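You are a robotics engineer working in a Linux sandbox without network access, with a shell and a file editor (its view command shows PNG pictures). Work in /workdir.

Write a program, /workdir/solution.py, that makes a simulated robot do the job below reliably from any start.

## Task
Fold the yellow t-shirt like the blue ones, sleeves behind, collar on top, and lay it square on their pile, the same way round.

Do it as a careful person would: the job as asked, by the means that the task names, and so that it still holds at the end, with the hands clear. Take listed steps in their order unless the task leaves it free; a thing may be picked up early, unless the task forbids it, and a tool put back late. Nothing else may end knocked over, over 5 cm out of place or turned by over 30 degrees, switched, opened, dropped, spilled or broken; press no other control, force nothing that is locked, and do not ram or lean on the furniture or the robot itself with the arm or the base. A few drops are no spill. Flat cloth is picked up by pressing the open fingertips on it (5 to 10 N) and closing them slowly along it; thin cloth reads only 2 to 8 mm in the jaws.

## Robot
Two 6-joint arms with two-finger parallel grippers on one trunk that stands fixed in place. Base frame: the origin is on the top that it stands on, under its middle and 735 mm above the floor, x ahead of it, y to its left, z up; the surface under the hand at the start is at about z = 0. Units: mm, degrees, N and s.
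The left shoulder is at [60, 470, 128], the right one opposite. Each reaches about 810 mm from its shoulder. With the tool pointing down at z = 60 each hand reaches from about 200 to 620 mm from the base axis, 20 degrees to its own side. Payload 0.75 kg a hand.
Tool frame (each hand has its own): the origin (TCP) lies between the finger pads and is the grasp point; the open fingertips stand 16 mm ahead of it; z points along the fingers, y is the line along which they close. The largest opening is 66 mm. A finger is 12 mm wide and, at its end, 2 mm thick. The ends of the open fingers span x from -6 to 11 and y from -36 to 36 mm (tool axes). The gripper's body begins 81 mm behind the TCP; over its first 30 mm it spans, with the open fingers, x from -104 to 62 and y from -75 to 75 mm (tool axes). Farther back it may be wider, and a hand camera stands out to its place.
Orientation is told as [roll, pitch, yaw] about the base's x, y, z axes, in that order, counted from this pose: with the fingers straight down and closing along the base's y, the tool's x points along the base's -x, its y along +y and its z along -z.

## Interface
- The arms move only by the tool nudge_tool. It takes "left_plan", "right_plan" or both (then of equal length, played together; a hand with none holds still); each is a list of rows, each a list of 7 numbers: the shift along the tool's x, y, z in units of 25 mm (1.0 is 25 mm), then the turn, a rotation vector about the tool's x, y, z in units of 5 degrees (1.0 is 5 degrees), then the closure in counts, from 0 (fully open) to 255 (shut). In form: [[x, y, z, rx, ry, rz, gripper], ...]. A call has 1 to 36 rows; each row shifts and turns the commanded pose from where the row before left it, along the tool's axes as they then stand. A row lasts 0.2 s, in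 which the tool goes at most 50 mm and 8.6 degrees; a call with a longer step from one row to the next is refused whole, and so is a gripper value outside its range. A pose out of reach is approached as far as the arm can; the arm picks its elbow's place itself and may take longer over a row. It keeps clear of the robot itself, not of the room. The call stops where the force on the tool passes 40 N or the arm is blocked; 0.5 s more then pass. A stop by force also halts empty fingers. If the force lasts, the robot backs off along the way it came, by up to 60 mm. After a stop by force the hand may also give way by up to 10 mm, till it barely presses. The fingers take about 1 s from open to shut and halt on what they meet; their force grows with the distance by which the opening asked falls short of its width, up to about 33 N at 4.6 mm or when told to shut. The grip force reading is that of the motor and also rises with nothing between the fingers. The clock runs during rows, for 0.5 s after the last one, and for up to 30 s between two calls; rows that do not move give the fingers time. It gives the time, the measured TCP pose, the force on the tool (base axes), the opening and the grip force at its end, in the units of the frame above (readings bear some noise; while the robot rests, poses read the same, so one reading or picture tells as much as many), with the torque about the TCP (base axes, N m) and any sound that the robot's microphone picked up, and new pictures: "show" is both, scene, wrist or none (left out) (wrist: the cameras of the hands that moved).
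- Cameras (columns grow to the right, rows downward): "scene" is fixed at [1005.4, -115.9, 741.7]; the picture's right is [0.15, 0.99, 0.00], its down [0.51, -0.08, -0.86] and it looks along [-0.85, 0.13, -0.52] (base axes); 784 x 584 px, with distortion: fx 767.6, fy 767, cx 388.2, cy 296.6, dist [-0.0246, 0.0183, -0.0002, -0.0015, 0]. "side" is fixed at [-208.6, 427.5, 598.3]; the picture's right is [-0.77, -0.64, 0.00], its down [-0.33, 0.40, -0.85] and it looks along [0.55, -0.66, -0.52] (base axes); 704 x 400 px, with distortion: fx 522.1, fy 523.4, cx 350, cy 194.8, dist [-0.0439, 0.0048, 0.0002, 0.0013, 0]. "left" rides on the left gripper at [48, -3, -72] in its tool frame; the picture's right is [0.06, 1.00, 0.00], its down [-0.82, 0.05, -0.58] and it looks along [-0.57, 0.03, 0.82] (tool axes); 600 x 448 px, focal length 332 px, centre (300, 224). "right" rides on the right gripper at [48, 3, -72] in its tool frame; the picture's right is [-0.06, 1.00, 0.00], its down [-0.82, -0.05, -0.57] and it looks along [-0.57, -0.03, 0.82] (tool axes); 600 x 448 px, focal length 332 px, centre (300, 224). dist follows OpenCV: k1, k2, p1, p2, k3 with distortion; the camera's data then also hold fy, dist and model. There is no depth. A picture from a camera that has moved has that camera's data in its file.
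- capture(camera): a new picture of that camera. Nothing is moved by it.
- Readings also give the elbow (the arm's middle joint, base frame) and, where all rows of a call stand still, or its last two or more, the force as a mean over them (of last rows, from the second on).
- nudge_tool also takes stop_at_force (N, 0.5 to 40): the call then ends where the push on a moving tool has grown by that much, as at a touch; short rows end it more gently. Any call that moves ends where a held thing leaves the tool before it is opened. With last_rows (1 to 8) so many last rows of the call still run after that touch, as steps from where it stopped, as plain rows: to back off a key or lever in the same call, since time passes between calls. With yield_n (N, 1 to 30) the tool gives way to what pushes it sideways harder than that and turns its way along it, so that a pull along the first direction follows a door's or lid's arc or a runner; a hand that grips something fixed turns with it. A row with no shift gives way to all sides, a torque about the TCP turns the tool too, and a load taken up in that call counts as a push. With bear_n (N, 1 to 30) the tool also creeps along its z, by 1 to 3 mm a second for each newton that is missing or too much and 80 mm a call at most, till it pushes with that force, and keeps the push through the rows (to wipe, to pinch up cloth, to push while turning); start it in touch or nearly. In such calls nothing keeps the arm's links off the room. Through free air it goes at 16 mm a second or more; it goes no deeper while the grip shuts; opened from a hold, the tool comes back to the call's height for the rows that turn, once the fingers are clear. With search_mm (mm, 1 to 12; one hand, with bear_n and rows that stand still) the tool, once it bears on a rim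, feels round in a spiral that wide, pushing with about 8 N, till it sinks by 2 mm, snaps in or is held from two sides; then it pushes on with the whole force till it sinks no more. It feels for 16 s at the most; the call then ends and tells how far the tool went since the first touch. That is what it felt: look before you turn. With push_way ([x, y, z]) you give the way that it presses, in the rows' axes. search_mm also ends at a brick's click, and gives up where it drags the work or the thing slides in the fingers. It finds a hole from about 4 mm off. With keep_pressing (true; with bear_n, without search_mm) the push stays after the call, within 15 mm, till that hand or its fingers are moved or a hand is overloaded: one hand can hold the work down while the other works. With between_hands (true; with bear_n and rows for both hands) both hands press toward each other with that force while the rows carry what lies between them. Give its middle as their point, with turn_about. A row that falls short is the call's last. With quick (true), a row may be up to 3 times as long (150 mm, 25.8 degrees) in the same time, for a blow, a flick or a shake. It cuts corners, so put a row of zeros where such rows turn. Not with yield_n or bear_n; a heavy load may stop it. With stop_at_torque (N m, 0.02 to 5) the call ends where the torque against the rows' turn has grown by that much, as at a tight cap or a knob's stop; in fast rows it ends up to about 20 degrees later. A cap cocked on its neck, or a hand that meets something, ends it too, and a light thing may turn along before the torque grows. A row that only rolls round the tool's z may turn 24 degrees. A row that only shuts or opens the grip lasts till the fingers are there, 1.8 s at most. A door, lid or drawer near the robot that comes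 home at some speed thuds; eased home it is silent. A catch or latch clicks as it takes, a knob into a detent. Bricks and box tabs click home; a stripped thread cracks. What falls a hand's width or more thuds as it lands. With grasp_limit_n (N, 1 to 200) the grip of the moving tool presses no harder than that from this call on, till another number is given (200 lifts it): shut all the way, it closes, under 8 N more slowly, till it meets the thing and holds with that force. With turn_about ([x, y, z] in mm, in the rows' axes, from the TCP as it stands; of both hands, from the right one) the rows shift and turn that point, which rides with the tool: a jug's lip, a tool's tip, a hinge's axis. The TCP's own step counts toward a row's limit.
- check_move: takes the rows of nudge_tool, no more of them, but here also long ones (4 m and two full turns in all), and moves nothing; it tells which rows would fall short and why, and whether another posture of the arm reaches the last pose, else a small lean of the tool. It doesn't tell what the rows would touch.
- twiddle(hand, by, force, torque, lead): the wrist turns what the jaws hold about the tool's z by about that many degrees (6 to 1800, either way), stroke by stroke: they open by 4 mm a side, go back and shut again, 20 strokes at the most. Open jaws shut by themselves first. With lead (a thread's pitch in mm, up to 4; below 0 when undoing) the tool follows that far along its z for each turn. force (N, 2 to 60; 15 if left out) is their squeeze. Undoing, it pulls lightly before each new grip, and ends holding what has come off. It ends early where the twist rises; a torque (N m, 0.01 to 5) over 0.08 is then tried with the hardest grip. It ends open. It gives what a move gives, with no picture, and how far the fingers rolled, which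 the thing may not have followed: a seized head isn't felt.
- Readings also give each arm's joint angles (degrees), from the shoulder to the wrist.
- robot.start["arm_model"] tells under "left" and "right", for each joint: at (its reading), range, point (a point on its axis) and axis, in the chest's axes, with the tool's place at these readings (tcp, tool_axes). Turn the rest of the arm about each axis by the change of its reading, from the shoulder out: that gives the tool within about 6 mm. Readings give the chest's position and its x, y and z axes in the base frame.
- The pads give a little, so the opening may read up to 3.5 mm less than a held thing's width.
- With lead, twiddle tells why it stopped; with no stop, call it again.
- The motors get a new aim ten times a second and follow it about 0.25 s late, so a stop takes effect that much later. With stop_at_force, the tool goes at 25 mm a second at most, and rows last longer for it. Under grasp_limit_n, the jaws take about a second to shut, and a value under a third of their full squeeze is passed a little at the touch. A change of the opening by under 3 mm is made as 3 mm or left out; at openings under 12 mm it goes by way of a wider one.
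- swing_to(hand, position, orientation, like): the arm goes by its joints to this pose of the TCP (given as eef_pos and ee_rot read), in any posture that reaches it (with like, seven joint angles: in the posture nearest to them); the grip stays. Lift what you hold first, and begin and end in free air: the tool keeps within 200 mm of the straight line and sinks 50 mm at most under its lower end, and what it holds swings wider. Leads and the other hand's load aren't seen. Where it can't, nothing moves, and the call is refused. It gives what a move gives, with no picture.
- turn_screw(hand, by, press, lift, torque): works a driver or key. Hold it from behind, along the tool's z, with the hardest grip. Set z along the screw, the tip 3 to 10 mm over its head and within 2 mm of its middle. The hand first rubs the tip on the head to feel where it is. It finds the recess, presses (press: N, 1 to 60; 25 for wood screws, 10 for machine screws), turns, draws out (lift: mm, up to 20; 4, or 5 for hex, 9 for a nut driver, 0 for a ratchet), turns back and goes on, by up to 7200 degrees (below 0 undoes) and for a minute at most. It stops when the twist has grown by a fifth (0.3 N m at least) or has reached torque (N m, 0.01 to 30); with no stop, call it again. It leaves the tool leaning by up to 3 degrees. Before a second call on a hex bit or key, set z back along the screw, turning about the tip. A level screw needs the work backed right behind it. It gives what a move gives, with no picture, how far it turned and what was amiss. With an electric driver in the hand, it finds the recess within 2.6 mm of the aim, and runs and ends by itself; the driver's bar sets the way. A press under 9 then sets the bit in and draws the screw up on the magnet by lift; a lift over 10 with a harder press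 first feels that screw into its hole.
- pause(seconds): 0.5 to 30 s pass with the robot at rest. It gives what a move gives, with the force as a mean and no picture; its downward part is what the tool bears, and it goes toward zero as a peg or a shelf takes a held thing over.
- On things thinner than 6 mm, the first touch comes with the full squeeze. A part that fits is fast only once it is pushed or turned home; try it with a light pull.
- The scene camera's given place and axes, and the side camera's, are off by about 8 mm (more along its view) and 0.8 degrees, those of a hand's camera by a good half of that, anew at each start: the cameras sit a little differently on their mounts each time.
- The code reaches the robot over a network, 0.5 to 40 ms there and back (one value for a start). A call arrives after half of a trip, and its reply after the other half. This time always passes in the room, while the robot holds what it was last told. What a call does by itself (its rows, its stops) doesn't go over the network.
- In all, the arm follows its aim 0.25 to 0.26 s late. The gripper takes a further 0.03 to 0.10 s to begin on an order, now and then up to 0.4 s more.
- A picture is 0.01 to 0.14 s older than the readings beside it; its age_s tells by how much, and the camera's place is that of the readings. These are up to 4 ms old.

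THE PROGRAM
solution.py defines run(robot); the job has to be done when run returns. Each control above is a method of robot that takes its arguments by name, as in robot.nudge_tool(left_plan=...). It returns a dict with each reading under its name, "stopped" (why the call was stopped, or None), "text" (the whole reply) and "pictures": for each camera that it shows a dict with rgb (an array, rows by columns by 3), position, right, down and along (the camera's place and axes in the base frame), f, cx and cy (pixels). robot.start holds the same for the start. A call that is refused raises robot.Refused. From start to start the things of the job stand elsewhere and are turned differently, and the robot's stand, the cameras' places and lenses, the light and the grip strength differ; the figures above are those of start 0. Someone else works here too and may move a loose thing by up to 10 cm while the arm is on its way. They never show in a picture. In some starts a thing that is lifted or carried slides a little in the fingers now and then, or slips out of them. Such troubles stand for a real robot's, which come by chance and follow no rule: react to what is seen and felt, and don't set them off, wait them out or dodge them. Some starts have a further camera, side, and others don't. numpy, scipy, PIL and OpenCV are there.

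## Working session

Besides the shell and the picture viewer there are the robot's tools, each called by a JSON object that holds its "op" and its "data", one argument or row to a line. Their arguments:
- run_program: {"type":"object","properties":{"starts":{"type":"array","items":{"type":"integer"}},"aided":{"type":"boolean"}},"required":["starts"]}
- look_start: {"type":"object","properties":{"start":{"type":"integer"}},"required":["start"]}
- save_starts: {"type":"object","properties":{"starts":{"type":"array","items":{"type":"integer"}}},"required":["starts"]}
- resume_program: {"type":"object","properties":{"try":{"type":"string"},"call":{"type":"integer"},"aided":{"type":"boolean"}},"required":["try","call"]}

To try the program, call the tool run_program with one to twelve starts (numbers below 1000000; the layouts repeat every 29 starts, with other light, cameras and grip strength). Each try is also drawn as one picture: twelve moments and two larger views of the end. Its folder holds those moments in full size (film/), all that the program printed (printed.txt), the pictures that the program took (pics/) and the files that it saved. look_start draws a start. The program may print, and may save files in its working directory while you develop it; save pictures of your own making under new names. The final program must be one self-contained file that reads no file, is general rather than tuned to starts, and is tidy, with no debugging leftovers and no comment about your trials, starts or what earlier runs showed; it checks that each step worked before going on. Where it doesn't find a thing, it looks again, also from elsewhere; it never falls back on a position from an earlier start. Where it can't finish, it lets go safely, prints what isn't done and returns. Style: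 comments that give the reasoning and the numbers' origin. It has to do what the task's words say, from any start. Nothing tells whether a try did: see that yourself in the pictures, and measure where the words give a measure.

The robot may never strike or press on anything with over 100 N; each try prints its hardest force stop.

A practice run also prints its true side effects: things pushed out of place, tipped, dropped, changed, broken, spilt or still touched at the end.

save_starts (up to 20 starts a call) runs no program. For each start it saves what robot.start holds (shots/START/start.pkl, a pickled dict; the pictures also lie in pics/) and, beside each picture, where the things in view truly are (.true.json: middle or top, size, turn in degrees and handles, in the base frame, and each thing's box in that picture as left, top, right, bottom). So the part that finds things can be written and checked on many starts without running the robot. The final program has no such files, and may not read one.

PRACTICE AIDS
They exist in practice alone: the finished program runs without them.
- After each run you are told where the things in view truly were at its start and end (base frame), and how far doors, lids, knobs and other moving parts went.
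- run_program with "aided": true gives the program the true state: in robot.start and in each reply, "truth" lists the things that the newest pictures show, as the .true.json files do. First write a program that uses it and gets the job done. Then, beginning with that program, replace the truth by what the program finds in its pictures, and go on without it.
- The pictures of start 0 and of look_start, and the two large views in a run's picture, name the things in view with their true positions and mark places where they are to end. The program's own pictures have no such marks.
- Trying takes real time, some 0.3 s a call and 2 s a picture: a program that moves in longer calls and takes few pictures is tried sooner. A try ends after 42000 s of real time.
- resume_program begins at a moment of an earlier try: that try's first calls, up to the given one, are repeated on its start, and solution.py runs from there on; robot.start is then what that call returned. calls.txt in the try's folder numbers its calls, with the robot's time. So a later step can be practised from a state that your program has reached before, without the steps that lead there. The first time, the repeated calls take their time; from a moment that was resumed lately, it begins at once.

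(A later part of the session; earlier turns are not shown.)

```bash
cd /workdir && cat src/e_spread.py src/f_fold.py src/g_pile.py
```

```text
# --------------------------------------------------------- opening the shirt
# The shirt is opened as a person does it: hung up by two points, drawn taut and laid down
# again. Hung by its sleeves it lets the hem fall free; hung by the hem's corners it is flat.

# Sizes of this shirt when it lies flat (origin: middle of the hem).
BODY_WIDTH, BODY_LENGTH, SPAN, ARMPIT, SHOULDERS = 310.0, 430.0, 440.0, 250.0, 395.0
MIDDLE = np.array([330.0, 0.0])       # where both hands reach well


def densely(corners, spacing=15.0):
    """Points along a chain of straight lines."""
    return np.vstack([np.linspace(a, b, int(np.linalg.norm(np.subtract(b, a)) / spacing) + 2)
                      for a, b in zip(corners, corners[1:])])


def both_sides(points):
    return np.vstack([points, np.multiply(points, [-1, 1])])


# The outline leaves out the sleeves, which may lie any way.
FLAT_OUTLINE = both_sides(np.vstack([densely([(0, 0), (BODY_WIDTH / 2, 0), (BODY_WIDTH / 2, ARMPIT - 40)]),
                                     densely([(125, SHOULDERS), (50, BODY_LENGTH), (0, BODY_LENGTH - 14)], 8.0)]))


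def fit_flat(mask, starts, outline=FLAT_OUTLINE):
    """The frame in which the flat shirt's outline fits the patch best, and the mean miss (rms, mm).
    starts: guesses of the shirt's middle and the bearing of its collar."""
    distance, outline = signed_distance(mask), outline - [0, BODY_LENGTH / 2]

    def misses(change, start):
        pose = start + change
        return ndimage.map_coordinates(distance, cells(Frame(pose[:2], heading(pose[2])).place(outline)).T[::-1],
                                       order=1, mode="nearest")

    fits = [(least_squares(misses, np.zeros(3), loss="soft_l1", f_scale=5.0, x_scale=[10, 10, 3], max_nfev=40,
                           args=(start,)), start) for start in np.array(starts)]
    best, start = min(fits, key=lambda fit: fit[0].cost)
    pose = start + best.x
    centre = Frame(pose[:2], heading(pose[2]))
    return Frame(centre.place((0, -BODY_LENGTH / 2)), centre.v), np.sqrt(np.mean(best.fun ** 2))


def reach_cost(hand, xy):
    """Upright fingers reach the table from 230 to 560 mm from the shoulder; leaning, to 700.
    The arm has to pass the pole on its way."""
    base = shoulder(hand)[:2]
    distance = np.linalg.norm(xy - base, axis=-1)
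    nearest = base + (xy - base) * np.clip((base - xy) @ base / distance ** 2, 0, 1)[..., None]
    return (short_of(distance, 260) / 25) ** 2 + (short_of(-distance, -560) / 45) ** 2 + IMPOSSIBLE * (distance > 700) \
        + (short_of(np.linalg.norm(nearest, axis=-1), 90) / 8) ** 2


def hand_at(frame, side):
    return "left" if side * frame.u[1] > 0 else "right"


def lay_spot(table, width, depth, directions, by_hem):
    """The best place to lay the hanging shirt: a frame whose origin is where the hands end
    up, and whose v runs along the cloth that trails behind them."""
    origins = np.stack(np.meshgrid(np.arange(60, 660, 10), np.arange(-300, 301, 15)), -1).reshape(-1, 1, 2)
    half = BODY_WIDTH / 2
    cloth = [(u, v) for u in np.linspace(-half, half, 7) for v in np.linspace(0, depth - 40, 8)]
    cloth += both_sides([(SPAN / 2, depth - 75), (SPAN / 2 - 20, depth - 160)] if by_hem else
                        [(width / 2, 0), (width / 2 - 30, 70)]).tolist()
    spots = []
    for direction in directions:
        frame = Frame((0, 0), heading(direction))

        def laid(*points):
            return origins + frame.place(points)

        room = sample(table.room, laid(*cloth, (0, depth))).min(1)
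        cost = (short_of(room, 45) / 25) ** 2 + (short_of(room, 12) / 3) ** 2
        cost += (short_of(table.inside(laid(*cloth)).min(1), 20) / 8) ** 2
        for side in (-1, 1):
            hand, held = hand_at(frame, side), laid((side * width / 2, 0), (side * width / 2, depth + 20))
            cost += reach_cost(hand, held) @ [1, 0.3]
            cost += (short_of(np.minimum(sample(table.room, held[:, 0]), table.inside(held[:, 0])), 60) / 20) ** 2
            if by_hem:
                # The folds: the hem is carried up, and each side is best taken by both hands.
                cost += reach_cost(hand, laid((side * 70, 0), (side * 70, depth - 15))).sum(1)
                cost += (short_of(free_room(laid((side * 15, 0), (side * 70, depth - 20))), [52, 70]) / 6) ** 2 @ [1, 1]
                pair = laid((side * half, 20), (side * (SPAN / 2 - 15), depth - 110))
                cost += np.min([reach_cost(a, pair[:, 0]) + reach_cost(b, pair[:, 1])
                                for a, b in itertools.permutations(HANDS)], axis=0).clip(0, 12) / 2
            else:
                cost += reach_cost(hand, laid((side * half, depth - 60))[:, 0])
        start = laid((0, depth + 40))[:, 0]
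        cost += (short_of(np.linalg.norm(start, axis=1), 80) / 10) ** 2 + (short_of(start[:, 0], 60) / 10) ** 2
        cost += (np.sin(np.radians(direction)) / 0.4) ** 2
        spots.append((cost.min(), Frame(origins[cost.argmin(), 0], frame.v)))
    return min(spots, key=lambda spot: spot[0])[1]


def near_bearing(degrees, near, period=360.0):
    return near + (degrees - near + period / 2) % period - period / 2


def laying_stops(frame, u, depth, drag, closing, z=10.0):
    """Stops that lay hanging cloth on the table, for a hand at u in the frame. The lower end touches
    down while the hand already moves along, and it goes farther than it sinks, so that the cloth is
    drawn out straight. closing: the hand's present closing direction."""
    closing = near_bearing(bearing(frame.v), closing, 180)
    pitch = 35 * np.sign(heading(closing) @ frame.v)
    return [stop(frame.place((u, depth + drag)), depth + 25, closing),
            stop(frame.place((u, depth + drag - 50)), depth - 30, closing),
            stop(frame.place((u, 45)), z + 30, closing, pitch, 1.0)] + \
        withdrawal(frame.place((u, 0)), z, closing, pitch, -15 * frame.v)


def edge_grips(corners, outline, bite):
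    """Pinches across the line between two corners, 15 mm in from its ends. The inner fingertip comes
    down on the cloth, bite mm from its edge, and the outer one beside it. Returns them and the opening."""
    along = unit(corners[1] - corners[0])
    inward = across(along) * np.sign(across(along) @ (outline.mean(0) - corners[0]))
    return [(corner + 15 * way * along + (bite - 10) / 2 * inward, bearing(inward))
            for corner, way in zip(corners, (1, -1))], bite + 10


def tip_grips(outline, bite):
    """Pinches on the two points of a heap that lie farthest apart, which mostly are its sleeves."""
    apart = np.linalg.norm(outline[:, None] - outline, axis=2)
    ends = outline[list(np.unravel_index(apart.argmax(), apart.shape))]
    along = unit(ends[1] - ends[0])
    return [(end + (bite - 13) * way * along, bearing(along) + 90) for end, way in zip(ends, (1, -1))], 40.0


def hang_and_lay(bench, grips, opening, directions, by_hem):
    """Hangs the shirt up by two pinches, draws it taut and lays it down with its trailing end
    toward one of the directions. Returns the frame it was laid in and the taut width."""
    arms, table = bench.arms, bench.table
    depth = BODY_LENGTH - (15 if by_hem else 60)
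    apart = np.linalg.norm(grips[0][0] - grips[1][0])
    taut = BODY_WIDTH - 10 if by_hem else SPAN - 20
    spot = lay_spot(table, taut, depth, directions, by_hem)

    def laying(hand, spot, width):
        # The wrists cannot bend far enough within 135 mm of a shoulder's axis.
        us = {h: SIDE[h] * np.sign(spot.u[1]) * width / 2 for h in HANDS}
        drag = next((d for d in (45, 25, 5) if all(np.linalg.norm(spot.place((u, depth + d)) - shoulder(h)[:2]) > 135
                                                    for h, u in us.items())), -15)
        return laying_stops(spot, us[hand], depth, drag, 0.0)

    plans = []
    for order in itertools.permutations(grips):
        line = order[0][0] - order[1][0]
        if line[1] > -0.3 * apart:       # else the arms would cross
            ways = {}
            for hand, (xy, closing) in zip(HANDS, order):
                closing = near_bearing(closing, bearing(line) - 90, 180)
                # The laying is planned along, so that the wrists start from a posture that allows it.
                ways[hand] = approach(xy, closing) + [stop(xy, 70, closing)] + [
                    stop(MIDDLE + [0, SIDE[hand] * width / 2], depth + 30, 0) for width in (min(apart, taut), taut)
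                ] + laying(hand, spot, taut)
            plans.append(Plan(ways, table))
    plan = min(plans, key=lambda plan: plan.cost)
    if plan.cost >= IMPOSSIBLE:
        return fetch(bench, min((xy for xy, _ in grips), key=lambda xy: np.linalg.norm(xy - MIDDLE)))
    bench.pinch(plan, opening)
    plan.follow(arms, PINCHED + 2)
    width = pull_taut(arms, SPAN + 30) - 4
    spot = lay_spot(table, width, depth, directions, by_hem)
    ways = {hand: [stop(tip, tip[2], 0)] + laying(hand, spot, width) for hand, tip in tips(arms).items()}
    bench.lay_down(Plan(ways, table, {hand: arms.joints(hand) for hand in HANDS}), 30.0)
    return spot, width


def fetch(bench, xy):
    """Takes the shirt to the middle of the table with one hand, by a place at its edge."""
    centre, pile = MAP_POINTS[bench.mask].mean(0), bench.table.pile
    closing, on_pile = bearing(centre - xy), sample(bench.table.room, xy) < 0
    way = unit(MIDDLE - centre)
    stops = approach(xy, closing, on_pile * (pile.height + 2)) + [stop(xy, 200, closing), stop(MIDDLE - 60 * way, 200, closing)]
    plan = bench.plan([stops + withdrawal(MIDDLE + 110 * way, 30, closing, 0, 0)], 40.0)
    bench.pinch(plan, 44.0, 0 if on_pile else 6.0)
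    bench.lay_down(plan, 40.0)
    return None, 0.0


def open_out(bench, spot=None):
    """Lays the shirt flat and face down. Returns its frame. spot: a frame whose v points to the
    end that is to be taken first, if that is known."""
    # Folding turns the collar round, so it has to start out pointing against the pile's.
    forward = 0 if bench.table.pile.frame.v[0] < 0 else 180
    width, repeats, misses = 0.0, 0, 0
    for attempt in range(12):
        bench.look()
        outline, bite = bench.outline, 24 + 5 * (misses % 3)
        if area(bench.mask & (bench.table.room < -10)) > 90 ** 2:
            spot, width = fetch(bench, min(outline, key=lambda xy: np.linalg.norm(xy - MIDDLE)))
            continue

        def corners(frame, *ways):
            return [outline[np.argmax(frame.local(outline) @ way)] for way in ways]

        middle = MAP_POINTS[bench.mask].mean(0)
        frame, miss = fit_flat(bench.mask, [[*middle, direction] for direction in range(0, 360, 30)])
        if miss < 8 + 2 * repeats and not bench.face_up():
            return frame
        by_hem = True
        if miss < 20 and repeats < 3:
            # Nearly flat: once more by the hem, and the other way over if the print shows.
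            grips = edge_grips(corners(frame, (-1, -1.2), (1, -1.2)), outline, bite)
            if abs(frame.v[0]) > 0.4:
                forward = 0 if (frame.v[0] > 0) != bench.face_up() else 180
            repeats += 1
        elif spot is None:
            grips, by_hem = tip_grips(outline, bite), False
        elif BODY_WIDTH - 45 < width < BODY_WIDTH + 35 or width > SPAN + 22:
            # It hung by a side or a diagonal. Then the hem, or both cuffs, lie along one flank.
            side = 1 if spot.local(MIDDLE)[0] > 0 else -1
            grips, repeats = edge_grips(corners(spot, (side, -1), (side, 1)), outline, bite), 0
        else:
            grips, by_hem = edge_grips(corners(spot, (-1, 1.2), (1, 1.2)), outline, bite), width > 0
        directions = np.arange(-50, 51, 10) + (forward if by_hem else np.array([[0], [180]]))
        try:
            spot, width = hang_and_lay(bench, *grips, directions.ravel(), by_hem)
        except Trouble:
            bench.let_go()
            misses += 1
    raise Trouble("the shirt could not be laid flat")


# ------------------------------------------------------------------ folding

def folding_stops(start, end, closing, z_end):
    """Stops that pinch cloth at start and turn it over to end, along a low arch that keeps it
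    just slack. Toward the end the fingers point back at the fold, so that the flap lies flat."""
    way, reach = unit(end - start), np.linalg.norm(end - start) / 2
    back = -35 * heading(closing) @ way
    arch = [stop(start + way * reach * along, z_end + 0.8 * reach * up, closing, back * share, 1.0)
            for along, up, share in ((0.45, 0.65, 0), (1.0, 1.0, 0.2), (1.55, 0.65, 0.8))]
    return approach(start, closing) + arch + withdrawal(end, z_end, closing, back, 12 * way)


def crease(pile, v):
    """How far from the middle a side is folded. At the shoulders that gives the pile's width. At the
    hem it is 12 mm less: a narrower flap would spring open, and this half has to stay hidden."""
    return pile.width / 2 + np.interp(v, [0, SHOULDERS], [-14, -5])


def loose_ends(bench, frame, side, bite):
    """Where to pinch the sleeve and the hem's corner of one side, as far as they lie beyond the crease."""
    outline = frame.local(bench.outline)
    beyond = side * outline[:, 0] - crease(bench.table.pile, outline[:, 1])
    upper, lower, ends = outline[:, 1] > ARMPIT - 40, outline[:, 1] < 90, []
    if beyond[upper].max() > 22:
        outermost = outline[upper & (beyond > beyond[upper].max() - 18)]
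        ends.append(outermost[np.argmin(np.abs(outermost[:, 1] - outermost[:, 1].mean()))])
    if beyond[lower].max() > 22:
        v = outline[np.argmax(outline @ [side, -1.2]), 1] + 18
        ends.append(np.array([side * np.max(side * outline[np.abs(outline[:, 1] - v) < 6, 0]), v]))
    return [end - [side * (bite - 10) / 2, 0] for end in ends]


def fold_side(bench, frame, side):
    """Folds one side with its sleeve onto the back: with both hands at once where they
    reach, else the sleeve first. Returns the shirt's frame after that."""
    pile, misses = bench.table.pile, 0
    unmoved = FLAT_OUTLINE[(np.abs(FLAT_OUTLINE[:, 0]) < 70) | (FLAT_OUTLINE[:, 0] > 0) & (side < 0)]
    for attempt in range(5):
        bite = 24 + 5 * misses
        ends = loose_ends(bench, frame, side, bite)
        if not ends:
            break
        ways = [folding_stops(frame.place((u, v)), frame.place((2 * side * crease(pile, v) - u, v)), bearing(frame.u), 14)
                for u, v in ends]
        plan = bench.plan(ways)
        if plan.cost > 300 and len(ways) > 1:
            plan = bench.plan(ways[:1])
        try:
            bench.pinch(plan, bite + 10)
            bench.lay_down(plan)
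        except Trouble:
            bench.let_go()
            misses += 1
        bench.look()
        starts = [[*frame.place((u, BODY_LENGTH / 2 + v)), bearing(frame.v)]
                  for u, v in ((0, 0), (60, 0), (-60, 0), (0, 60), (0, -60))]
        frame, miss = fit_flat(bench.mask, starts, unmoved)
        if miss > 20:
            raise Trouble("the shirt got rumpled while a side was folded")
    return frame


def until_done(bench, act, done, failure, height):
    """Acts and looks until the step is seen to be done. After a trouble the next pinch takes more cloth."""
    for bite in (24, 30, 36):
        try:
            act(bite)
        except Trouble:
            bench.let_go()
        bench.look(height)
        if done():
            return
    raise Trouble(failure)


def fold_in_half(bench, forward):
    """Carries the hem up to the collar. The front of the chest stays on the table and so stays smooth."""
    def act(bite):
        strip = Block(bench.mask, forward)
        frame, corners = strip.frame, [strip.corner(side, -1) for side in (-1, 1)]
        grips, opening = edge_grips(frame.place(corners), bench.outline, bite)
        half = np.linalg.norm(grips[0][0] - grips[1][0]) / 2 + 2
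        # The hem ends just short of the collar's top; turning the packet over draws it back further.
        ways = [folding_stops(xy, frame.place((side * half, strip.reach[3] - 25)), bearing(frame.v), 22)
                for side, (xy, _) in zip((-1, 1), grips)]
        plan = bench.plan(ways, 35.0)
        bench.pinch(plan, opening)
        bench.lay_down(plan)

    def folded():
        return Block(bench.mask, forward).length < BODY_LENGTH - 60

    check_size(bench, forward, BODY_LENGTH - 10, "the sides are not folded straight")
    until_done(bench, act, folded, "the hem could not be picked up", 12.0)
    check_size(bench, forward, bench.table.pile.length, "the shirt did not fold in half")


def check_size(bench, forward, length, failure):
    """Gives up on a fold that later steps cannot make neat any more."""
    block, pile = Block(bench.mask, forward), bench.table.pile
    if abs(block.width - pile.width) > 28 or abs(block.length - length) > 32 or block.reach[[0, 2]].sum() > pile.width + 60:
        raise Trouble(failure)


def turning_plan(bench, packet, bite):
    """Lifts the packet by the corners of its fold and lays it face up on the pile. Returns the plan and the opening."""
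    pile, frame, depth = bench.table.pile, packet.frame, packet.reach[[1, 3]].sum()
    grips, opening = edge_grips(frame.place([packet.corner(side, -1) for side in (-1, 1)]), bench.outline, bite + 4)
    half, closing = np.linalg.norm(grips[0][0] - grips[1][0]) / 2 + 2, bearing(frame.v)
    fold_edge, raised = Frame(pile.frame.place((0, 8 - pile.length / 2)), pile.frame.v), [0, 0, pile.height + 6, 0, 0, 0, 0]
    ways = [approach(xy, closing, 2) + [stop(xy + 45 * frame.v, 100, closing, 0, 1.0),
                                        stop(xy + 0.7 * depth * frame.v, depth + pile.height + 25, closing)]
            + [point + raised for point in laying_stops(fold_edge, -side * half, depth, 20, closing, 20)]
            for side, (xy, _) in zip((-1, 1), grips)]
    return bench.plan(ways, 30.0), opening + 6


# --------------------------------------------------------- sliding the pile
# A packet keeps its shape only while both hands hold it, and the pile mostly stands beyond one
# hand's reach. Then the pile is slid to where both reach it, and back again with the shirt on it.

FRICTION_RADIUS = 80.0        # mean distance of the pile's underside from its middle
# Pushes: the side that leads (degrees from the collar), the slant of the way from that,
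# the way's length, and how far the pile turns on it.
PUSHES = np.array(list(itertools.product((0, 90, 180, 270), (-20, -10, 0, 10, 20),
                                         (15, 25, 40, 60, 80, 100, 125, 150, 180, 210, 250), range(-40, 41, 5))), float)


def placed(centres, directions, points):
    """Where points (u, v) lie on the table for many frames at once."""
    v = np.moveaxis(heading(directions), 0, -1)[..., None, :]
    points = np.asarray(points, float)
    return centres[..., None, :] + points[:, :1] * v[..., ::-1] * [1, -1] + points[:, 1:] * v


def pushes(table, frame, room, judge):
    """Pushes that take the pile from this frame to a better one, best first. Each is given as
    the places of the fingertips, the bearings of the push, and the frame that it should end in.
    room: the top view of the distance to obstacles. judge: the cost of middles and bearings."""
    pile = table.pile
    side, slant, length, turned = PUSHES.T[..., None]
    directions = bearing(frame.v) + turned * np.linspace(0, 1, 9)
    steps = np.moveaxis(heading((directions[:, 1:] + directions[:, :-1]) / 2 + side + slant) * length / 8, 0, -1)
    centres = frame.origin + np.cumsum(np.pad(steps, ((0, 0), (1, 0), (0, 0))), axis=1)
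    # The line of the force has to pass midway between the two fingertips: then the pile stays flush with them.
    depth, breadth = np.where(side % 180, pile.width, pile.length) / 2, np.where(side % 180, pile.length, pile.width) / 2
    aside = (FRICTION_RADIUS ** 2 * np.radians(turned) / length + depth * np.sin(np.radians(slant))) / np.cos(np.radians(slant))
    ahead = np.moveaxis(heading(directions + side), 0, -1)
    fingers = centres - depth[..., None] * ahead + aside[..., None] * ahead[..., ::-1] * [1, -1]
    edges = placed(centres, directions, np.array(list(itertools.product((-1, -0.5, 0, 0.5, 1), repeat=2))) * [pile.width, pile.length] / 2)
    clear = np.minimum(sample(room, edges), table.inside(edges) + 10).min(2)
    cost = judge(centres[:, -1], directions[:, -1]) + (length / 300 + (slant / 25) ** 2 + (turned / 40) ** 2)[:, 0]
    cost += IMPOSSIBLE * (np.abs(aside) > breadth - 50)[:, 0] + (short_of(clear.min(1), min(12, clear[0, 0])) / 2) ** 2
    # The hand comes down 30 mm behind the pile, and its wrist leans farther back.
    behind = fingers - 30 * ahead
    cost += (short_of(sample(room, behind[:, 0]), 40) / 8) ** 2 + (short_of(free_room(behind).min(1), 55) / 8) ** 2
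    cost += np.min([reach_cost(hand, fingers - 40 * ahead).max(1) for hand in HANDS], axis=0) / 3
    for i in np.argsort(cost)[:8]:
        yield fingers[i], directions[i] + side[i], Frame(centres[i, -1], heading(directions[i, -1]))


def pushing_stops(fingers, ways):
    """The open fingers lean so that only their tips touch, 10 mm up: they push the lowest shirt,
    and the others ride on it. A fingertip's side lies 7 mm from its middle."""
    def behind(i, back, z):
        return stop(fingers[i] - (7 + back) * heading(ways[i]), z, ways[i] - 90, 0, EXACT, 25)

    return [behind(0, 28, HOVER + 20), behind(0, 24, 30), behind(0, 22, 10)] + \
        [behind(i, 0, 10) for i in range(len(fingers))] + [behind(-1, 25, 14), behind(-1, 35, HOVER + 20)]


def push(bench, frame, room, judge):
    """Pushes the pile once. Returns the frame that it should then lie in."""
    table = Table(bench.table.limits, bench.table.pile, pushing=True)
    for fingers, ways, end in pushes(table, frame, room, judge):
        plan = bench.plan([pushing_stops(fingers, ways)], 25.0, table)
        if plan.cost < 300:
            travel(bench.arms, {hand: plan.paths[hand][0] if hand in plan.paths else REST_POSE for hand in HANDS})
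            plan.follow(bench.arms, 2)
            plan.settle(bench.arms)
            plan.follow(bench.arms, -3, step=15.0)
            plan.follow(bench.arms)
            return end
    raise Trouble("no hand can get behind the pile")


def laying_cost(centres, directions):
    """How awkward it is for the two hands to lay the packet on a pile in these frames."""
    cost = (np.sin(np.radians(directions)) / 0.6) ** 2
    for hand in HANDS:
        held = np.where((np.cos(np.radians(directions)) * SIDE[hand] > 0)[..., None, None],
                        *(placed(centres, directions, [(u, -105), (u, 125)]) for u in (-70, 70)))
        cost = cost + (reach_cost(hand, held) % IMPOSSIBLE).sum(-1) + ((short_of(free_room(held), 70) / 8) ** 2).sum(-1)
    return cost


def distance_from(home):
    """The judge of pushes that are to bring the pile back."""
    return lambda centres, directions: np.hypot(np.linalg.norm(centres - home.origin, axis=-1),
                                                3 * near_bearing(directions - bearing(home.v), 0)) / 5
```

```bash
cd /workdir && cat dev/harness.py dev/e11.py dev/e12.py dev/nominal.py dev/nomall.sh dev/mk.sh dev/show.py dev/fake.py dev/load.py; cat /tmp/t.py
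```

```text
# ---- development harness
import os, pickle, time, re, sys
T0=time.time()
START=int(re.search(r'start(\d+)',os.getcwd()).group(1)) if re.search(r'start(\d+)',os.getcwd()) else -1
def log(*a):
    with open('log.txt','a') as f: print(*a,file=f)
np.set_printoptions(precision=1,suppress=True,linewidth=200)
class Spy:
    def __init__(s,robot): s.r=robot; s.start=robot.start; s.Refused=robot.Refused; s.n=0; s.truth=robot.start.get('truth'); s.t=0
    def __getattr__(s,name):
        def f(**kw):
            t=time.time(); r=getattr(s.r,name)(**kw); s.n+=1
            if r.get('truth'): s.truth=r['truth']
            if name!='capture':
                hs=[h for h in HANDS if h+'_plan' in kw]
                odd=[x[:150] for x in r['text'].split('\n') if not re.match(r'(stops so far|t:|left_|right_|chest|(left|right) joints allow)',x)]
                log(f"  c{s.n} t={r['t']} (+{r['t']-s.t:.1f} sim, {time.time()-t:.0f} real)",len(kw.get(hs[0]+'_plan')) if hs else name,{k:v for k,v in kw.items() if 'plan' not in k} or '',*[f"{h[0]}:{np.round(r[h+'_eef_pos']).astype(int).tolist()} F{np.round(r[h+'_ft_force']).astype(int).tolist()} w{r[h+'_width']}" for h in hs],odd or '')
                s.t=r['t']
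            return r
        return f
def shirt_truth(robot):
    return ([t for t in robot.truth or [] if 'yellow' in t['name']] or [None])[0]
def save_top(name,colour):
    cv2.imwrite(name+'.jpg',np.clip(colour[::-1,::-1,::-1]*215,0,255).astype(np.uint8))
def snap(robot,tag,cams=('scene','side')):
    for c in cams:
        r=robot.capture(camera=c); cv2.imwrite(f's{robot.n:03d}_{tag}_{c}.jpg',np.asarray(r['pictures'][c]['rgb'])[...,::-1])
    t=shirt_truth(robot)
    log(tag,'call',robot.n,{k:t[k] for k in ('own_corners','neck','lies_open','top_z')} if t else '')
def dump(name,obj):
    pickle.dump(obj,open(name+'.pkl','wb'))
def vdump(name,views): dump(name,[{k:x for k,x in v.__dict__.items() if k not in('colour','printed','shirt','blue')} for v in views])
def vload(name):
    out=[]
    for d in pickle.load(open(name,'rb')):
        v=View.__new__(View); v.__dict__.update(d); mark_colours(v); out.append(v)
    return out
def setup(robot,fresh=False):
    robot=Spy(robot); arms=Arms(robot); eyes=Eyes(arms); f=f'/workdir/cal/{START}.pkl'
    if os.path.exists(f) and not fresh:
        arms.zero_error,arms.mount_error,eyes.fingers=pickle.load(open(f,'rb'))
        arms.closure={h:0 if arms.width(h)>20 else 255 for h in HANDS}
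    else:
        t=time.process_time(); views=eyes.calibrate(); log('calib',len(views),time.process_time()-t,arms.zero_error,arms.mount_error)
        os.makedirs('/workdir/cal',exist_ok=True); pickle.dump((arms.zero_error,arms.mount_error,eyes.fingers),open(f,'wb')); vdump('calviews',views)
    return robot,arms,eyes
import traceback
def instrument(robot):
    look,plan,unlike,pinch,let_go=Bench.look,Bench.plan,Bench.unlike,Bench.pinch,Bench.let_go; n=[0]; G=globals()
    def look2(s,height=4.0,views=None):
        views=views or s.eyes.survey(); n[0]+=1; stage=sys._getframe(1).f_code.co_name
        if stage=='until_done': stage=sys._getframe(2).f_code.co_name
        vdump(f'v_{n[0]:02d}_{stage}',views); look(s,height,views); b=Block(s.mask); t=shirt_truth(robot)
        log('LOOK',n[0],stage,'call',robot.n,'area',round(area(s.mask)/100),'print',round(area(s.printed)/100),'block',round(b.width),round(b.length),b.reach.round(),round(b.fill,2),t and [np.int32(t['corners']).tolist(),np.int32(t['neck']).tolist(),t['top_z']])
    def pinch2(s,p,*a):
        log('PLAN',round(p.cost),{h:w[0,:2].round() for h,w in p.stops.items()})
        try: pinch(s,p,*a)
        finally: log('PINCH',{h:s.arms.width(h) for h in p.paths})
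    def unlike2(s,h,xy): r=unlike(s,h,xy); log('UNLIKE',round(r,2)); return r
    def let_go2(s): log('TROUBLE',repr(sys.exc_info()[1]),[f.name for f in traceback.extract_tb(sys.exc_info()[2])]); let_go(s)
    Bench.look,Bench.unlike,Bench.pinch,Bench.let_go=look2,unlike2,pinch2,let_go2
    def wrap(name,show):
        f=G[name]
        def g(*a,**k): t=time.process_time(); r=f(*a,**k); log(name.upper(),show(r),f'({time.process_time()-t:.1f}s)'); return r
        G[name]=g
    fr=lambda f:f'{f.origin.round()} {bearing(f.v):.0f}'
    wrap('fit_flat',lambda r:f'{fr(r[0])} {r[1]:.1f}'); wrap('pull_taut',round); wrap('lay_spot',fr); wrap('loose_ends',lambda r:np.round(r).tolist())
def cached_bench(robot):
    robot,arms,eyes=setup(robot); instrument(robot); b=Bench(robot); b.arms,b.eyes=arms,eyes
    views=eyes.survey(); close=eyes.inspect(Pile(views).frame.origin); vdump('v_pile',close); b.table=Table(table_limits(views),Pile(close)); p=b.table.pile
    log('PILE',p.frame.origin.round(),round(bearing(p.frame.v)),p.width,p.length,p.height,b.table.limits.tolist()); return robot,b
import traceback
def instrument(robot):
    look,plan,unlike,pinch,let_go=Bench.look,Bench.plan,Bench.unlike,Bench.pinch,Bench.let_go; n=[0]; G=globals()
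    def look2(s,height=4.0,views=None):
        views=views or s.eyes.survey(); n[0]+=1; stage=sys._getframe(1).f_code.co_name
        if stage=='until_done': stage=sys._getframe(2).f_code.co_name
        vdump(f'v_{n[0]:02d}_{stage}',views); look(s,height,views); b=Block(s.mask); t=shirt_truth(robot)
        log('LOOK',n[0],stage,'call',robot.n,'area',round(area(s.mask)/100),'print',round(area(s.printed)/100),'block',round(b.width),round(b.length),b.reach.round(),round(b.fill,2),t and [np.int32(t['corners']).tolist(),np.int32(t['neck']).tolist(),t['top_z']])
    def pinch2(s,p,*a):
        log('PLAN',round(p.cost),{h:w[0,:2].round() for h,w in p.stops.items()})
        try: pinch(s,p,*a)
        finally: log('PINCH',{h:s.arms.width(h) for h in p.paths})
    def unlike2(s,h,xy): r=unlike(s,h,xy); log('UNLIKE',round(r,2)); return r
    def let_go2(s): log('TROUBLE',repr(sys.exc_info()[1]),[f.name for f in traceback.extract_tb(sys.exc_info()[2])]); let_go(s)
    Bench.look,Bench.unlike,Bench.pinch,Bench.let_go=look2,unlike2,pinch2,let_go2
    def wrap(name,show):
        f=G[name]
        def g(*a,**k): t=time.process_time(); r=f(*a,**k); log(name.upper(),show(r),f'({time.process_time()-t:.1f}s)'); return r
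        G[name]=g
    fr=lambda f:f'{f.origin.round()} {bearing(f.v):.0f}'
    wrap('fit_flat',lambda r:f'{fr(r[0])} {r[1]:.1f}'); wrap('pull_taut',round); wrap('lay_spot',fr); wrap('run_up_spot',fr); wrap('loose_ends',lambda r:np.round(r).tolist())
    d=G['drag']
    def drag2(b,packet,path,turned,bite): log('DRAG',fr(packet),'->',fr(b.table.pile.frame),path[::4].round().tolist(),turned[::4].round()); d(b,packet,path,turned,bite)
    G['drag']=drag2
def cached_bench(robot):
    robot,arms,eyes=setup(robot); instrument(robot); b=Bench(robot); b.arms,b.eyes=arms,eyes
    views=eyes.survey(); close=eyes.inspect(Pile(views).frame.origin); vdump('v_pile',close); b.table=Table(table_limits(views),Pile(close)); p=b.table.pile
    log('PILE',p.frame.origin.round(),round(bearing(p.frame.v)),p.width,p.length,p.height,b.table.limits.tolist()); return robot,b
def run(robot):
    robot,bench=cached_bench(robot)
    try:
        frame=open_out(bench)
        for side in (-1,1): frame=fold_side(bench,frame,side)
        fold_in_half(bench,frame.v)
        stack(bench,turn_over(bench,frame.v))
        P=bench.table.pile; bench.look(P.height+10,bench.eyes.inspect(P.frame.origin)); b=Block(bench.mask,P.frame.v); L=P.frame.local(bench.outline)
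        log('END',P.frame.local(b.frame.origin).round(),round(near_bearing(bearing(b.frame.v)-bearing(P.frame.v),0)),L.min(0).round(),L.max(0).round())
    except Exception: log(traceback.format_exc())
def blue(robot):
    return [(np.int32(t['centre']).tolist(),round(near_bearing(t['yaw']+90,0)),t['tilt']) for t in robot.truth or [] if 'blue' in t['name']]
def run(robot):
    robot,bench=cached_bench(robot); fr=lambda f:f'{f.origin.round()} {bearing(f.v):.0f}'
    try:
        bench.look(10.); home=bench.table.pile.frame; log('TRUE',blue(robot))
        room=np.minimum(free_room(MAP_POINTS),signed_distance(bench.mask))
        for k,judge in enumerate((lambda c,d:laying_cost(c,d)+100*(c[...,0]<150),distance_from(home),distance_from(home))):
            f=bench.table.pile.frame
            if k==2 and judge(f.origin,bearing(f.v))<3: break
            end=push(bench,f,room,judge); snap(robot,f'p{k}',('scene',))
            old=bench.table.pile; old.frame=end; bench.look(10.)
            log('PUSH',fr(f),'->',fr(end),'seen',fr(bench.table.pile.frame),'TRUE',blue(robot))
    except Exception: log(traceback.format_exc())
"""Kinematic check of the whole job on synthetic outlines, for all layouts."""
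import sys; sys.path.insert(0,'/workdir/dev')
from load import *
import _all as A, types
def poly(frame,pts):
    m=np.zeros(MAP_POINTS.shape[:2],np.uint8); cv2.fillPoly(m,[np.int32(np.rint(cells(frame.place(pts))))],1); return m>0
def rect(w,l): return [(-w/2,-l/2),(w/2,-l/2),(w/2,l/2),(-w/2,l/2)]
def pile_at(frame):
    p=Pile.__new__(Pile); p.frame=frame; p.width,p.length,p.height=189.,225.,36.
    p.mask=poly(p.frame,rect(174,206)); tops=p.frame.grid(p.width-50,p.length-60,spacing=(p.width-50)/4).reshape(-1,2); p.balls=np.c_[tops,np.full(len(tops),14),np.full(len(tops),28)]; return p
def true_table(s):
    t=start_truth(s).get('pile',{'centre':[175,125],'yaw':90}); p=pile_at(Frame(t['centre'][:2],heading(t['yaw']+90)))
    lim=np.array([[-200,-580],[504,680]] if t['centre'][1]>0 else [[-54,-676],[600,600]],float)
    for f in glob.glob(f'/workdir/runs/*_start*/log.txt'):
        if int(re.search(r'start(\d+)',f).group(1))%29==s:
            m=re.search(r'PILE .*(\[\[.*\]\])',open(f).read())
            if m: lim=np.array(eval(m.group(1)))
    return Table(lim,p)
HALF=[(155,0),(155,250),(195,255),(220,350),(125,395),(50,430)]
def shirt(frame,folded):
    pts=[]
    for side in (1,-1):
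        h=[(82,0),(88,400),(50,430)] if side in folded else HALF
        pts+=[(side*u,v) for u,v in (h if side>0 else h[::-1])]
    return poly(frame,pts)
class B(Bench):
    def __init__(s,table): s.table=table; s.costs=[]; s.next=None; s.arms=None
    def set(s,m): s.mask=m; s.outline=rim(m); s.printed=m&False
    def pinch(s,plan,*a): s.costs.append(f"{''.join(h[0] for h in plan.paths)}{plan.cost:.0f}"); s.last=plan
    def lay_down(s,*a): raise StopIteration
def tryit(f,*a):
    try: f(*a)
    except StopIteration: pass
A.travel=lambda *a:0; Plan.settle=lambda *a:0
LAST=[]
Plan.follow=lambda s,*a,**k:LAST.append(s)
fr=lambda f:f'({f.origin[0]:.0f},{f.origin[1]:.0f},{bearing(f.v):.0f})'
if __name__=='__main__':
  for s in map(int,sys.argv[1:]):
    T=true_table(s); b=B(T); fw=0 if T.pile.frame.v[0]<0 else 180; home=T.pile.frame
    S=lay_spot(T,300,415,np.arange(-50,51,10)+fw,True); F=Frame(S.place((0,-25)),S.v)
    b.set(poly(Frame(F.place((0,325)),F.v),rect(180,210))); room=np.minimum(free_room(MAP_POINTS),signed_distance(b.mask)); out=[]; f=home
    try:
        for k in range(4):
            c=laying_cost(f.origin,bearing(f.v)); pc=turning_plan(b,Block(b.mask,F.v),24)[0].cost; out.append(f'{fr(f)} h{c:.0f} p{pc:.0f}')
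            if c<8 and pc<200 or k==3: break
            f=push(b,f,room,laying_cost); out.append(f'>{list(LAST[-1].paths)[0][0]}{LAST[-1].cost:.0f}>'); b.table=Table(T.limits,pile_at(f))
        out.append('| back')
        for k in range(5):
            if distance_from(home)(f.origin,bearing(f.v))<3: break
            f=push(b,f,free_room(MAP_POINTS),distance_from(home)); out.append(f'>{list(LAST[-1].paths)[0][0]}{LAST[-1].cost:.0f}> {fr(f)}')
    except Trouble as e: out.append(str(e))
    print(f'{s:2d} lay {fr(S)}',*out,flush=True)
cd /workdir; export OMP_NUM_THREADS=1 OPENBLAS_NUM_THREADS=1; (python3 ${1:-dev/nominal.py} $(seq 0 2 28) > /tmp/n0.txt 2>&1 & sleep 1; python3 ${1:-dev/nominal.py} $(seq 1 2 27) > /tmp/n1.txt 2>&1; wait); sort -n -s /tmp/n0.txt /tmp/n1.txt
#!/bin/bash
cd /workdir; cat src/[a-y]_*.py dev/harness.py "$@" > solution.py; python3 -m py_compile solution.py && date
import sys; sys.path.insert(0,'/workdir/dev')
from zoom import *
# show.py W COLS files... ; file[:size[:height]] for pkl, or jpg
w,cols=int(sys.argv[1]),int(sys.argv[2]); ims=[]
for a in sys.argv[3:]:
    a,*o=a.split(':')
    for f in sorted(glob.glob(a)) or [None]:
        if f is None: im=np.zeros((w,w,3),np.uint8)
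        elif f.endswith('pkl'):
            try: im=zoom(f,int(o[0]) if o else 400,float(o[1]) if len(o)>1 else 5)
            except Exception as e: print(f,e); im=np.zeros((w,w,3),np.uint8)
        else:
            im=cv2.imread(f); h0,w0=im.shape[:2]; im=im[:,(w0-h0)//2:(w0+h0)//2].copy() if not o else im[int(o[1]):int(o[1])+int(o[2]),int(o[0]):int(o[0])+int(o[2])].copy()
            im=cv2.resize(im,(w,w)); cv2.putText(im,f.split('_start')[1][:-4],(4,14),0,.5,(0,0,255),2)
        ims.append(cv2.resize(im,(w,w),interpolation=cv2.INTER_AREA if w<im.shape[0] else cv2.INTER_CUBIC))
while len(ims)%cols: ims.append(ims[0]*0)
cv2.imwrite('/workdir/view/a.jpg',np.vstack([np.hstack(ims[i:i+cols]) for i in range(0,len(ims),cols)]),[1,88])
"""Dry run of solution.py: a kinematic stand-in robot that replays saved views."""
import sys; sys.path.insert(0,'/workdir/dev')
import os,pickle,numpy as np,runpy
from scipy.spatial.transform import Rotation
class Fake:
    class Refused(Exception): pass
    def __init__(s,start):
        s.start=pickle.load(open(f'/workdir/shots/{start%29}/start.pkl','rb')); s.st=dict(s.start); s.st.update(stopped=None,text='',t=0)
    def nudge_tool(s,**kw):
        st=dict(s.st); D=np.diag([-1.,1,-1])
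        for h in ('left','right'):
            if h+'_plan' not in kw: continue
            assert 1<=len(kw[h+'_plan'])<=36
            p=np.array(st[h+'_eef_pos'],float); R=Rotation.from_euler('xyz',st[h+'_ee_rot'],degrees=True).as_matrix()@D
            for r in kw[h+'_plan']:
                assert np.linalg.norm(r[:3])<=2*(3 if kw.get('quick') else 1) and np.linalg.norm(r[3:6])*5<=8.6*(3 if kw.get('quick') else 1),r
                p=p+R@r[:3]*25; R=R@Rotation.from_rotvec(np.array(r[3:6])*5,degrees=True).as_matrix(); st['t']+=.2/len([k for k in kw if 'plan' in k])
            st[h+'_eef_pos']=p; st[h+'_ee_rot']=Rotation.from_matrix(R@D).as_euler('xyz',degrees=True); st[h+'_width']=max(3.0,round(66*(1-r[6]/255),1))
        st['t']=round(st['t']+.5,1); s.st=st; return st
    def capture(s,camera): return {**s.st,'pictures':s.start['pictures']}
import glob,os,sys
_src=''.join(open(f).read() for f in sorted(glob.glob('/workdir/src/[a-y]_*.py')))+open('/workdir/dev/harness.py').read()
open('/workdir/dev/_all.py','w').write(_src)
sys.path.insert(0,'/workdir/dev')
from _all import *
from mont import mont
def log(*a): print(*a)
import _all; _all.log=log

import json
def start_truth(s):
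    out={}
    for f in sorted(glob.glob(f'/workdir/shots/{s%29}/pics/*.true.json')):
        for t in json.load(open(f))['things']:
            if 'yellow' in t['name']: out['shirt']=t
            elif 'blue' in t['name'] and t['centre'][2]>25: out['pile']=t
    return out
import sys; sys.path.insert(0,'/workdir/dev')
from fake import *
import types,glob
for S in (19,):
    d=f'/tmp/000_start{S}'; os.makedirs(d,exist_ok=True); os.chdir(d); open('log.txt','w')
    M=types.ModuleType('M'); exec(open('/workdir/solution.py').read(),M.__dict__)
    r=f'/workdir/runs/011_start{S}/'
    print(sorted(os.path.basename(f) for f in glob.glob(r+'v_*')))
    seq=[r+'v_0.pkl',r+'v_0.pkl',r+'v_1.pkl',r+'v_2.pkl',r+'v_2.pkl',r+'v_31.pkl',r+'v_32.pkl','/workdir/runs/018_start19/v_h.pkl','/workdir/runs/018_start19/v_p.pkl','/workdir/runs/018_start19/v_5.pkl']
    seq.pop(4)
    it=iter(seq+seq[-1:]*9)
    M.Eyes.survey=lambda s:M.vload(next(it)); M.Eyes.inspect=lambda s,xy:M.vload(r+'v_0.pkl'); M.vdump=lambda *a:0; M.Bench.unlike=lambda *a:0
    M.run(Fake(S)); os.system('grep -v "^  c" log.txt | cut -c1-250')
```

View /workdir/start0/pics/000_scene.png

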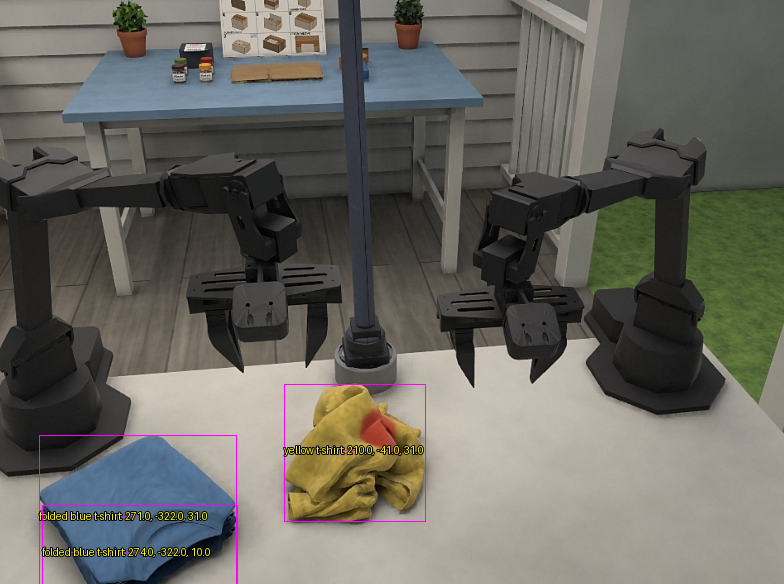

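```bash
cd /workdir && for s in 4 11; do echo == $s; grep -n -B8 -m2 "TROUBLE.*empty" runs/019_start$s/log.txt | cut -c1-210; done; grep -h PILE runs/019_start*/log.txt | cut -c1-150
```

```text
== 4
96-UNLIKE 0.0
97-UNLIKE 0.0
98-  c95 t=178.2 (+1.6 sim, 1 real) 4  l:[377, 228, 47] F[2, 0, 4] w34.1 r:[90, 127, 56] F[1, 2, 3] w34.1 
99-  c96 t=178.9 (+0.7 sim, 4 real) 1  l:[375, 227, 26] F[2, -1, 4] w34.1 r:[90, 123, 30] F[0, 2, 5] w34.1 
100-  c97 t=179.7 (+0.8 sim, 6 real) 1  l:[376, 225, 18] F[1, 0, 13] w33.5 r:[90, 124, 24] F[2, 12, 12] w34.1 
101-  c98 t=180.6 (+0.9 sim, 9 real) 2 {'bear_n': 6.0} l:[376, 225, 18] F[0, 1, 9] w33.5 r:[90, 124, 24] F[1, -1, 10] w34.1 
102-  c99 t=182.1 (+1.5 sim, 12 real) 1 {'bear_n': 6.0} l:[375, 224, 18] F[2, -1, 10] w2.5 r:[90, 124, 22] F[2, 11, 11] w0.0 
103-PINCH {'right': 0.0, 'left': 2.5}
104:TROUBLE Trouble('a pinch came up empty') ['fold_side', 'pinch2', 'pinch']
--
114-UNLIKE 0.0
115-UNLIKE 0.0
116-  c111 t=202.2 (+1.4 sim, 1 real) 3  l:[383, 222, 47] F[1, 0, 4] w39.4 r:[90, 134, 56] F[0, 0, 4] w39.1 
117-  c112 t=202.9 (+0.7 sim, 3 real) 1  l:[382, 220, 27] F[1, -1, 4] w39.4 r:[90, 130, 28] F[1, 5, 3] w39.1 
118-  c113 t=203.6 (+0.7 sim, 7 real) 1  l:[383, 218, 19] F[1, -1, 12] w39.1 r:[90, 132, 24] F[2, 7, 9] w39.1 
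119-  c114 t=204.6 (+1.0 sim, 8 real) 2 {'bear_n': 6.0} l:[383, 217, 19] F[-1, 1, 9] w39.1 r:[90, 132, 24] F[0, 4, 8] w39.1 
120-  c115 t=206.1 (+1.5 sim, 16 real) 1 {'bear_n': 6.0} l:[381, 214, 18] F[2, -2, 8] w3.7 r:[90, 132, 22] F[1, 5, 9] w0.0 
121-PINCH {'right': 0.0, 'left': 3.7}
122:TROUBLE Trouble('a pinch came up empty') ['fold_side', 'pinch2', 'pinch']
== 11
71-  c71 t=134.4 (+1.7 sim, 1 real) 4  l:[386, 199, 51] F[0, -1, 4] w33.6 r:[96, 141, 54] F[-2, -20, -2] w34.0 
72-  c72 t=135.1 (+0.7 sim, 3 real) 1  l:[386, 198, 29] F[2, 0, 4] w33.6 r:[96, 136, 21] F[2, 27, 2] w33.9 
73-  c73 t=135.8 (+0.7 sim, 6 real) 1  l:[384, 198, 26] F[3, -3, 2] w33.6 r:[98, 134, 22] F[1, 9, -4] w34.0 
74-  c74 t=136.6 (+0.8 sim, 5 real) 1  l:[383, 199, 26] F[-2, 3, -2] w33.6 r:[99, 136, 30] F[0, 2, -6] w34.0 
75-  c75 t=137.2 (+0.6 sim, 5 real) 1  l:[385, 197, 23] F[-1, 1, 3] w33.6 r:[99, 141, 32] F[2, 21, 0] w34.0 
76-  c76 t=138.2 (+1.0 sim, 6 real) 2 {'bear_n': 6.0} l:[388, 195, 19] F[0, 0, 5] w33.6 r:[99, 142, 30] F[1, 17, 0] w34.0 
77-  c77 t=139.5 (+1.3 sim, 13 real) 1 {'bear_n': 6.0} l:[388, 194, 19] F[1, 0, 11] w3.0 r:[99, 142, 31] F[0, -7, 0] w0.0 
78-PINCH {'right': 0.0, 'left': 3.0}
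79:TROUBLE Trouble('a pinch came up empty') ['fold_side', 'pinch2', 'pinch']
PILE [ 269. -323.] 35 188.1979980129368 224.32658589035387 34.0 [[-54.0, -682.0], [664.0, 604.0]]
PILE [320. 444.] 173 188.59870943239548 224.5158993218903 34.0 [[-158.0, -598.0], [556.0, 702.0]]
PILE [ 249. -228.] -10 188.97091640196953 222.63956560940238 31.0 [[-56.0, -686.0], [660.0, 698.0]]
PILE [287. 374.] -156 187.40358376835565 221.5272994800228 34.0 [[-214.0, -640.0], [506.0, 700.0]]
PILE [ 148. -236.] 25 187.07032503973053 219.75151214212292 34.0 [[-54.0, -594.0], [662.0, 692.0]]
PILE [382. 393.] -178 187.482946791838 224.14586664187243 31.0 [[-212.0, -580.0], [506.0, 682.0]]
PILE [306. 319.] -158 187.42462383613528 221.45051242516507 34.0 [[-214.0, -648.0], [502.0, 680.0]]
PILE [ 178. -115.] 2 187.50078819256763 220.14713040738053 37.0 [[-56.0, -592.0], [660.0, 704.0]]
PILE [ 166. -238.] 21 188.07996520427554 220.8548912615766 37.0 [[-154.0, -598.0], [562.0, 680.0]]
PILE [336. 467.] 144 187.12847509513875 226.40339061579942 34.0 [[-216.0, -582.0], [508.0, 684.0]]
PILE [262. 242.] 146 187.9675177938475 224.58611616690118 34.0 [[-154.0, -676.0], [560.0, 594.0]]
PILE [ 157. -186.] -21 187.16087795416388 222.22937435968527 34.0 [[-56.0, -642.0], [658.0, 698.0]]
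```

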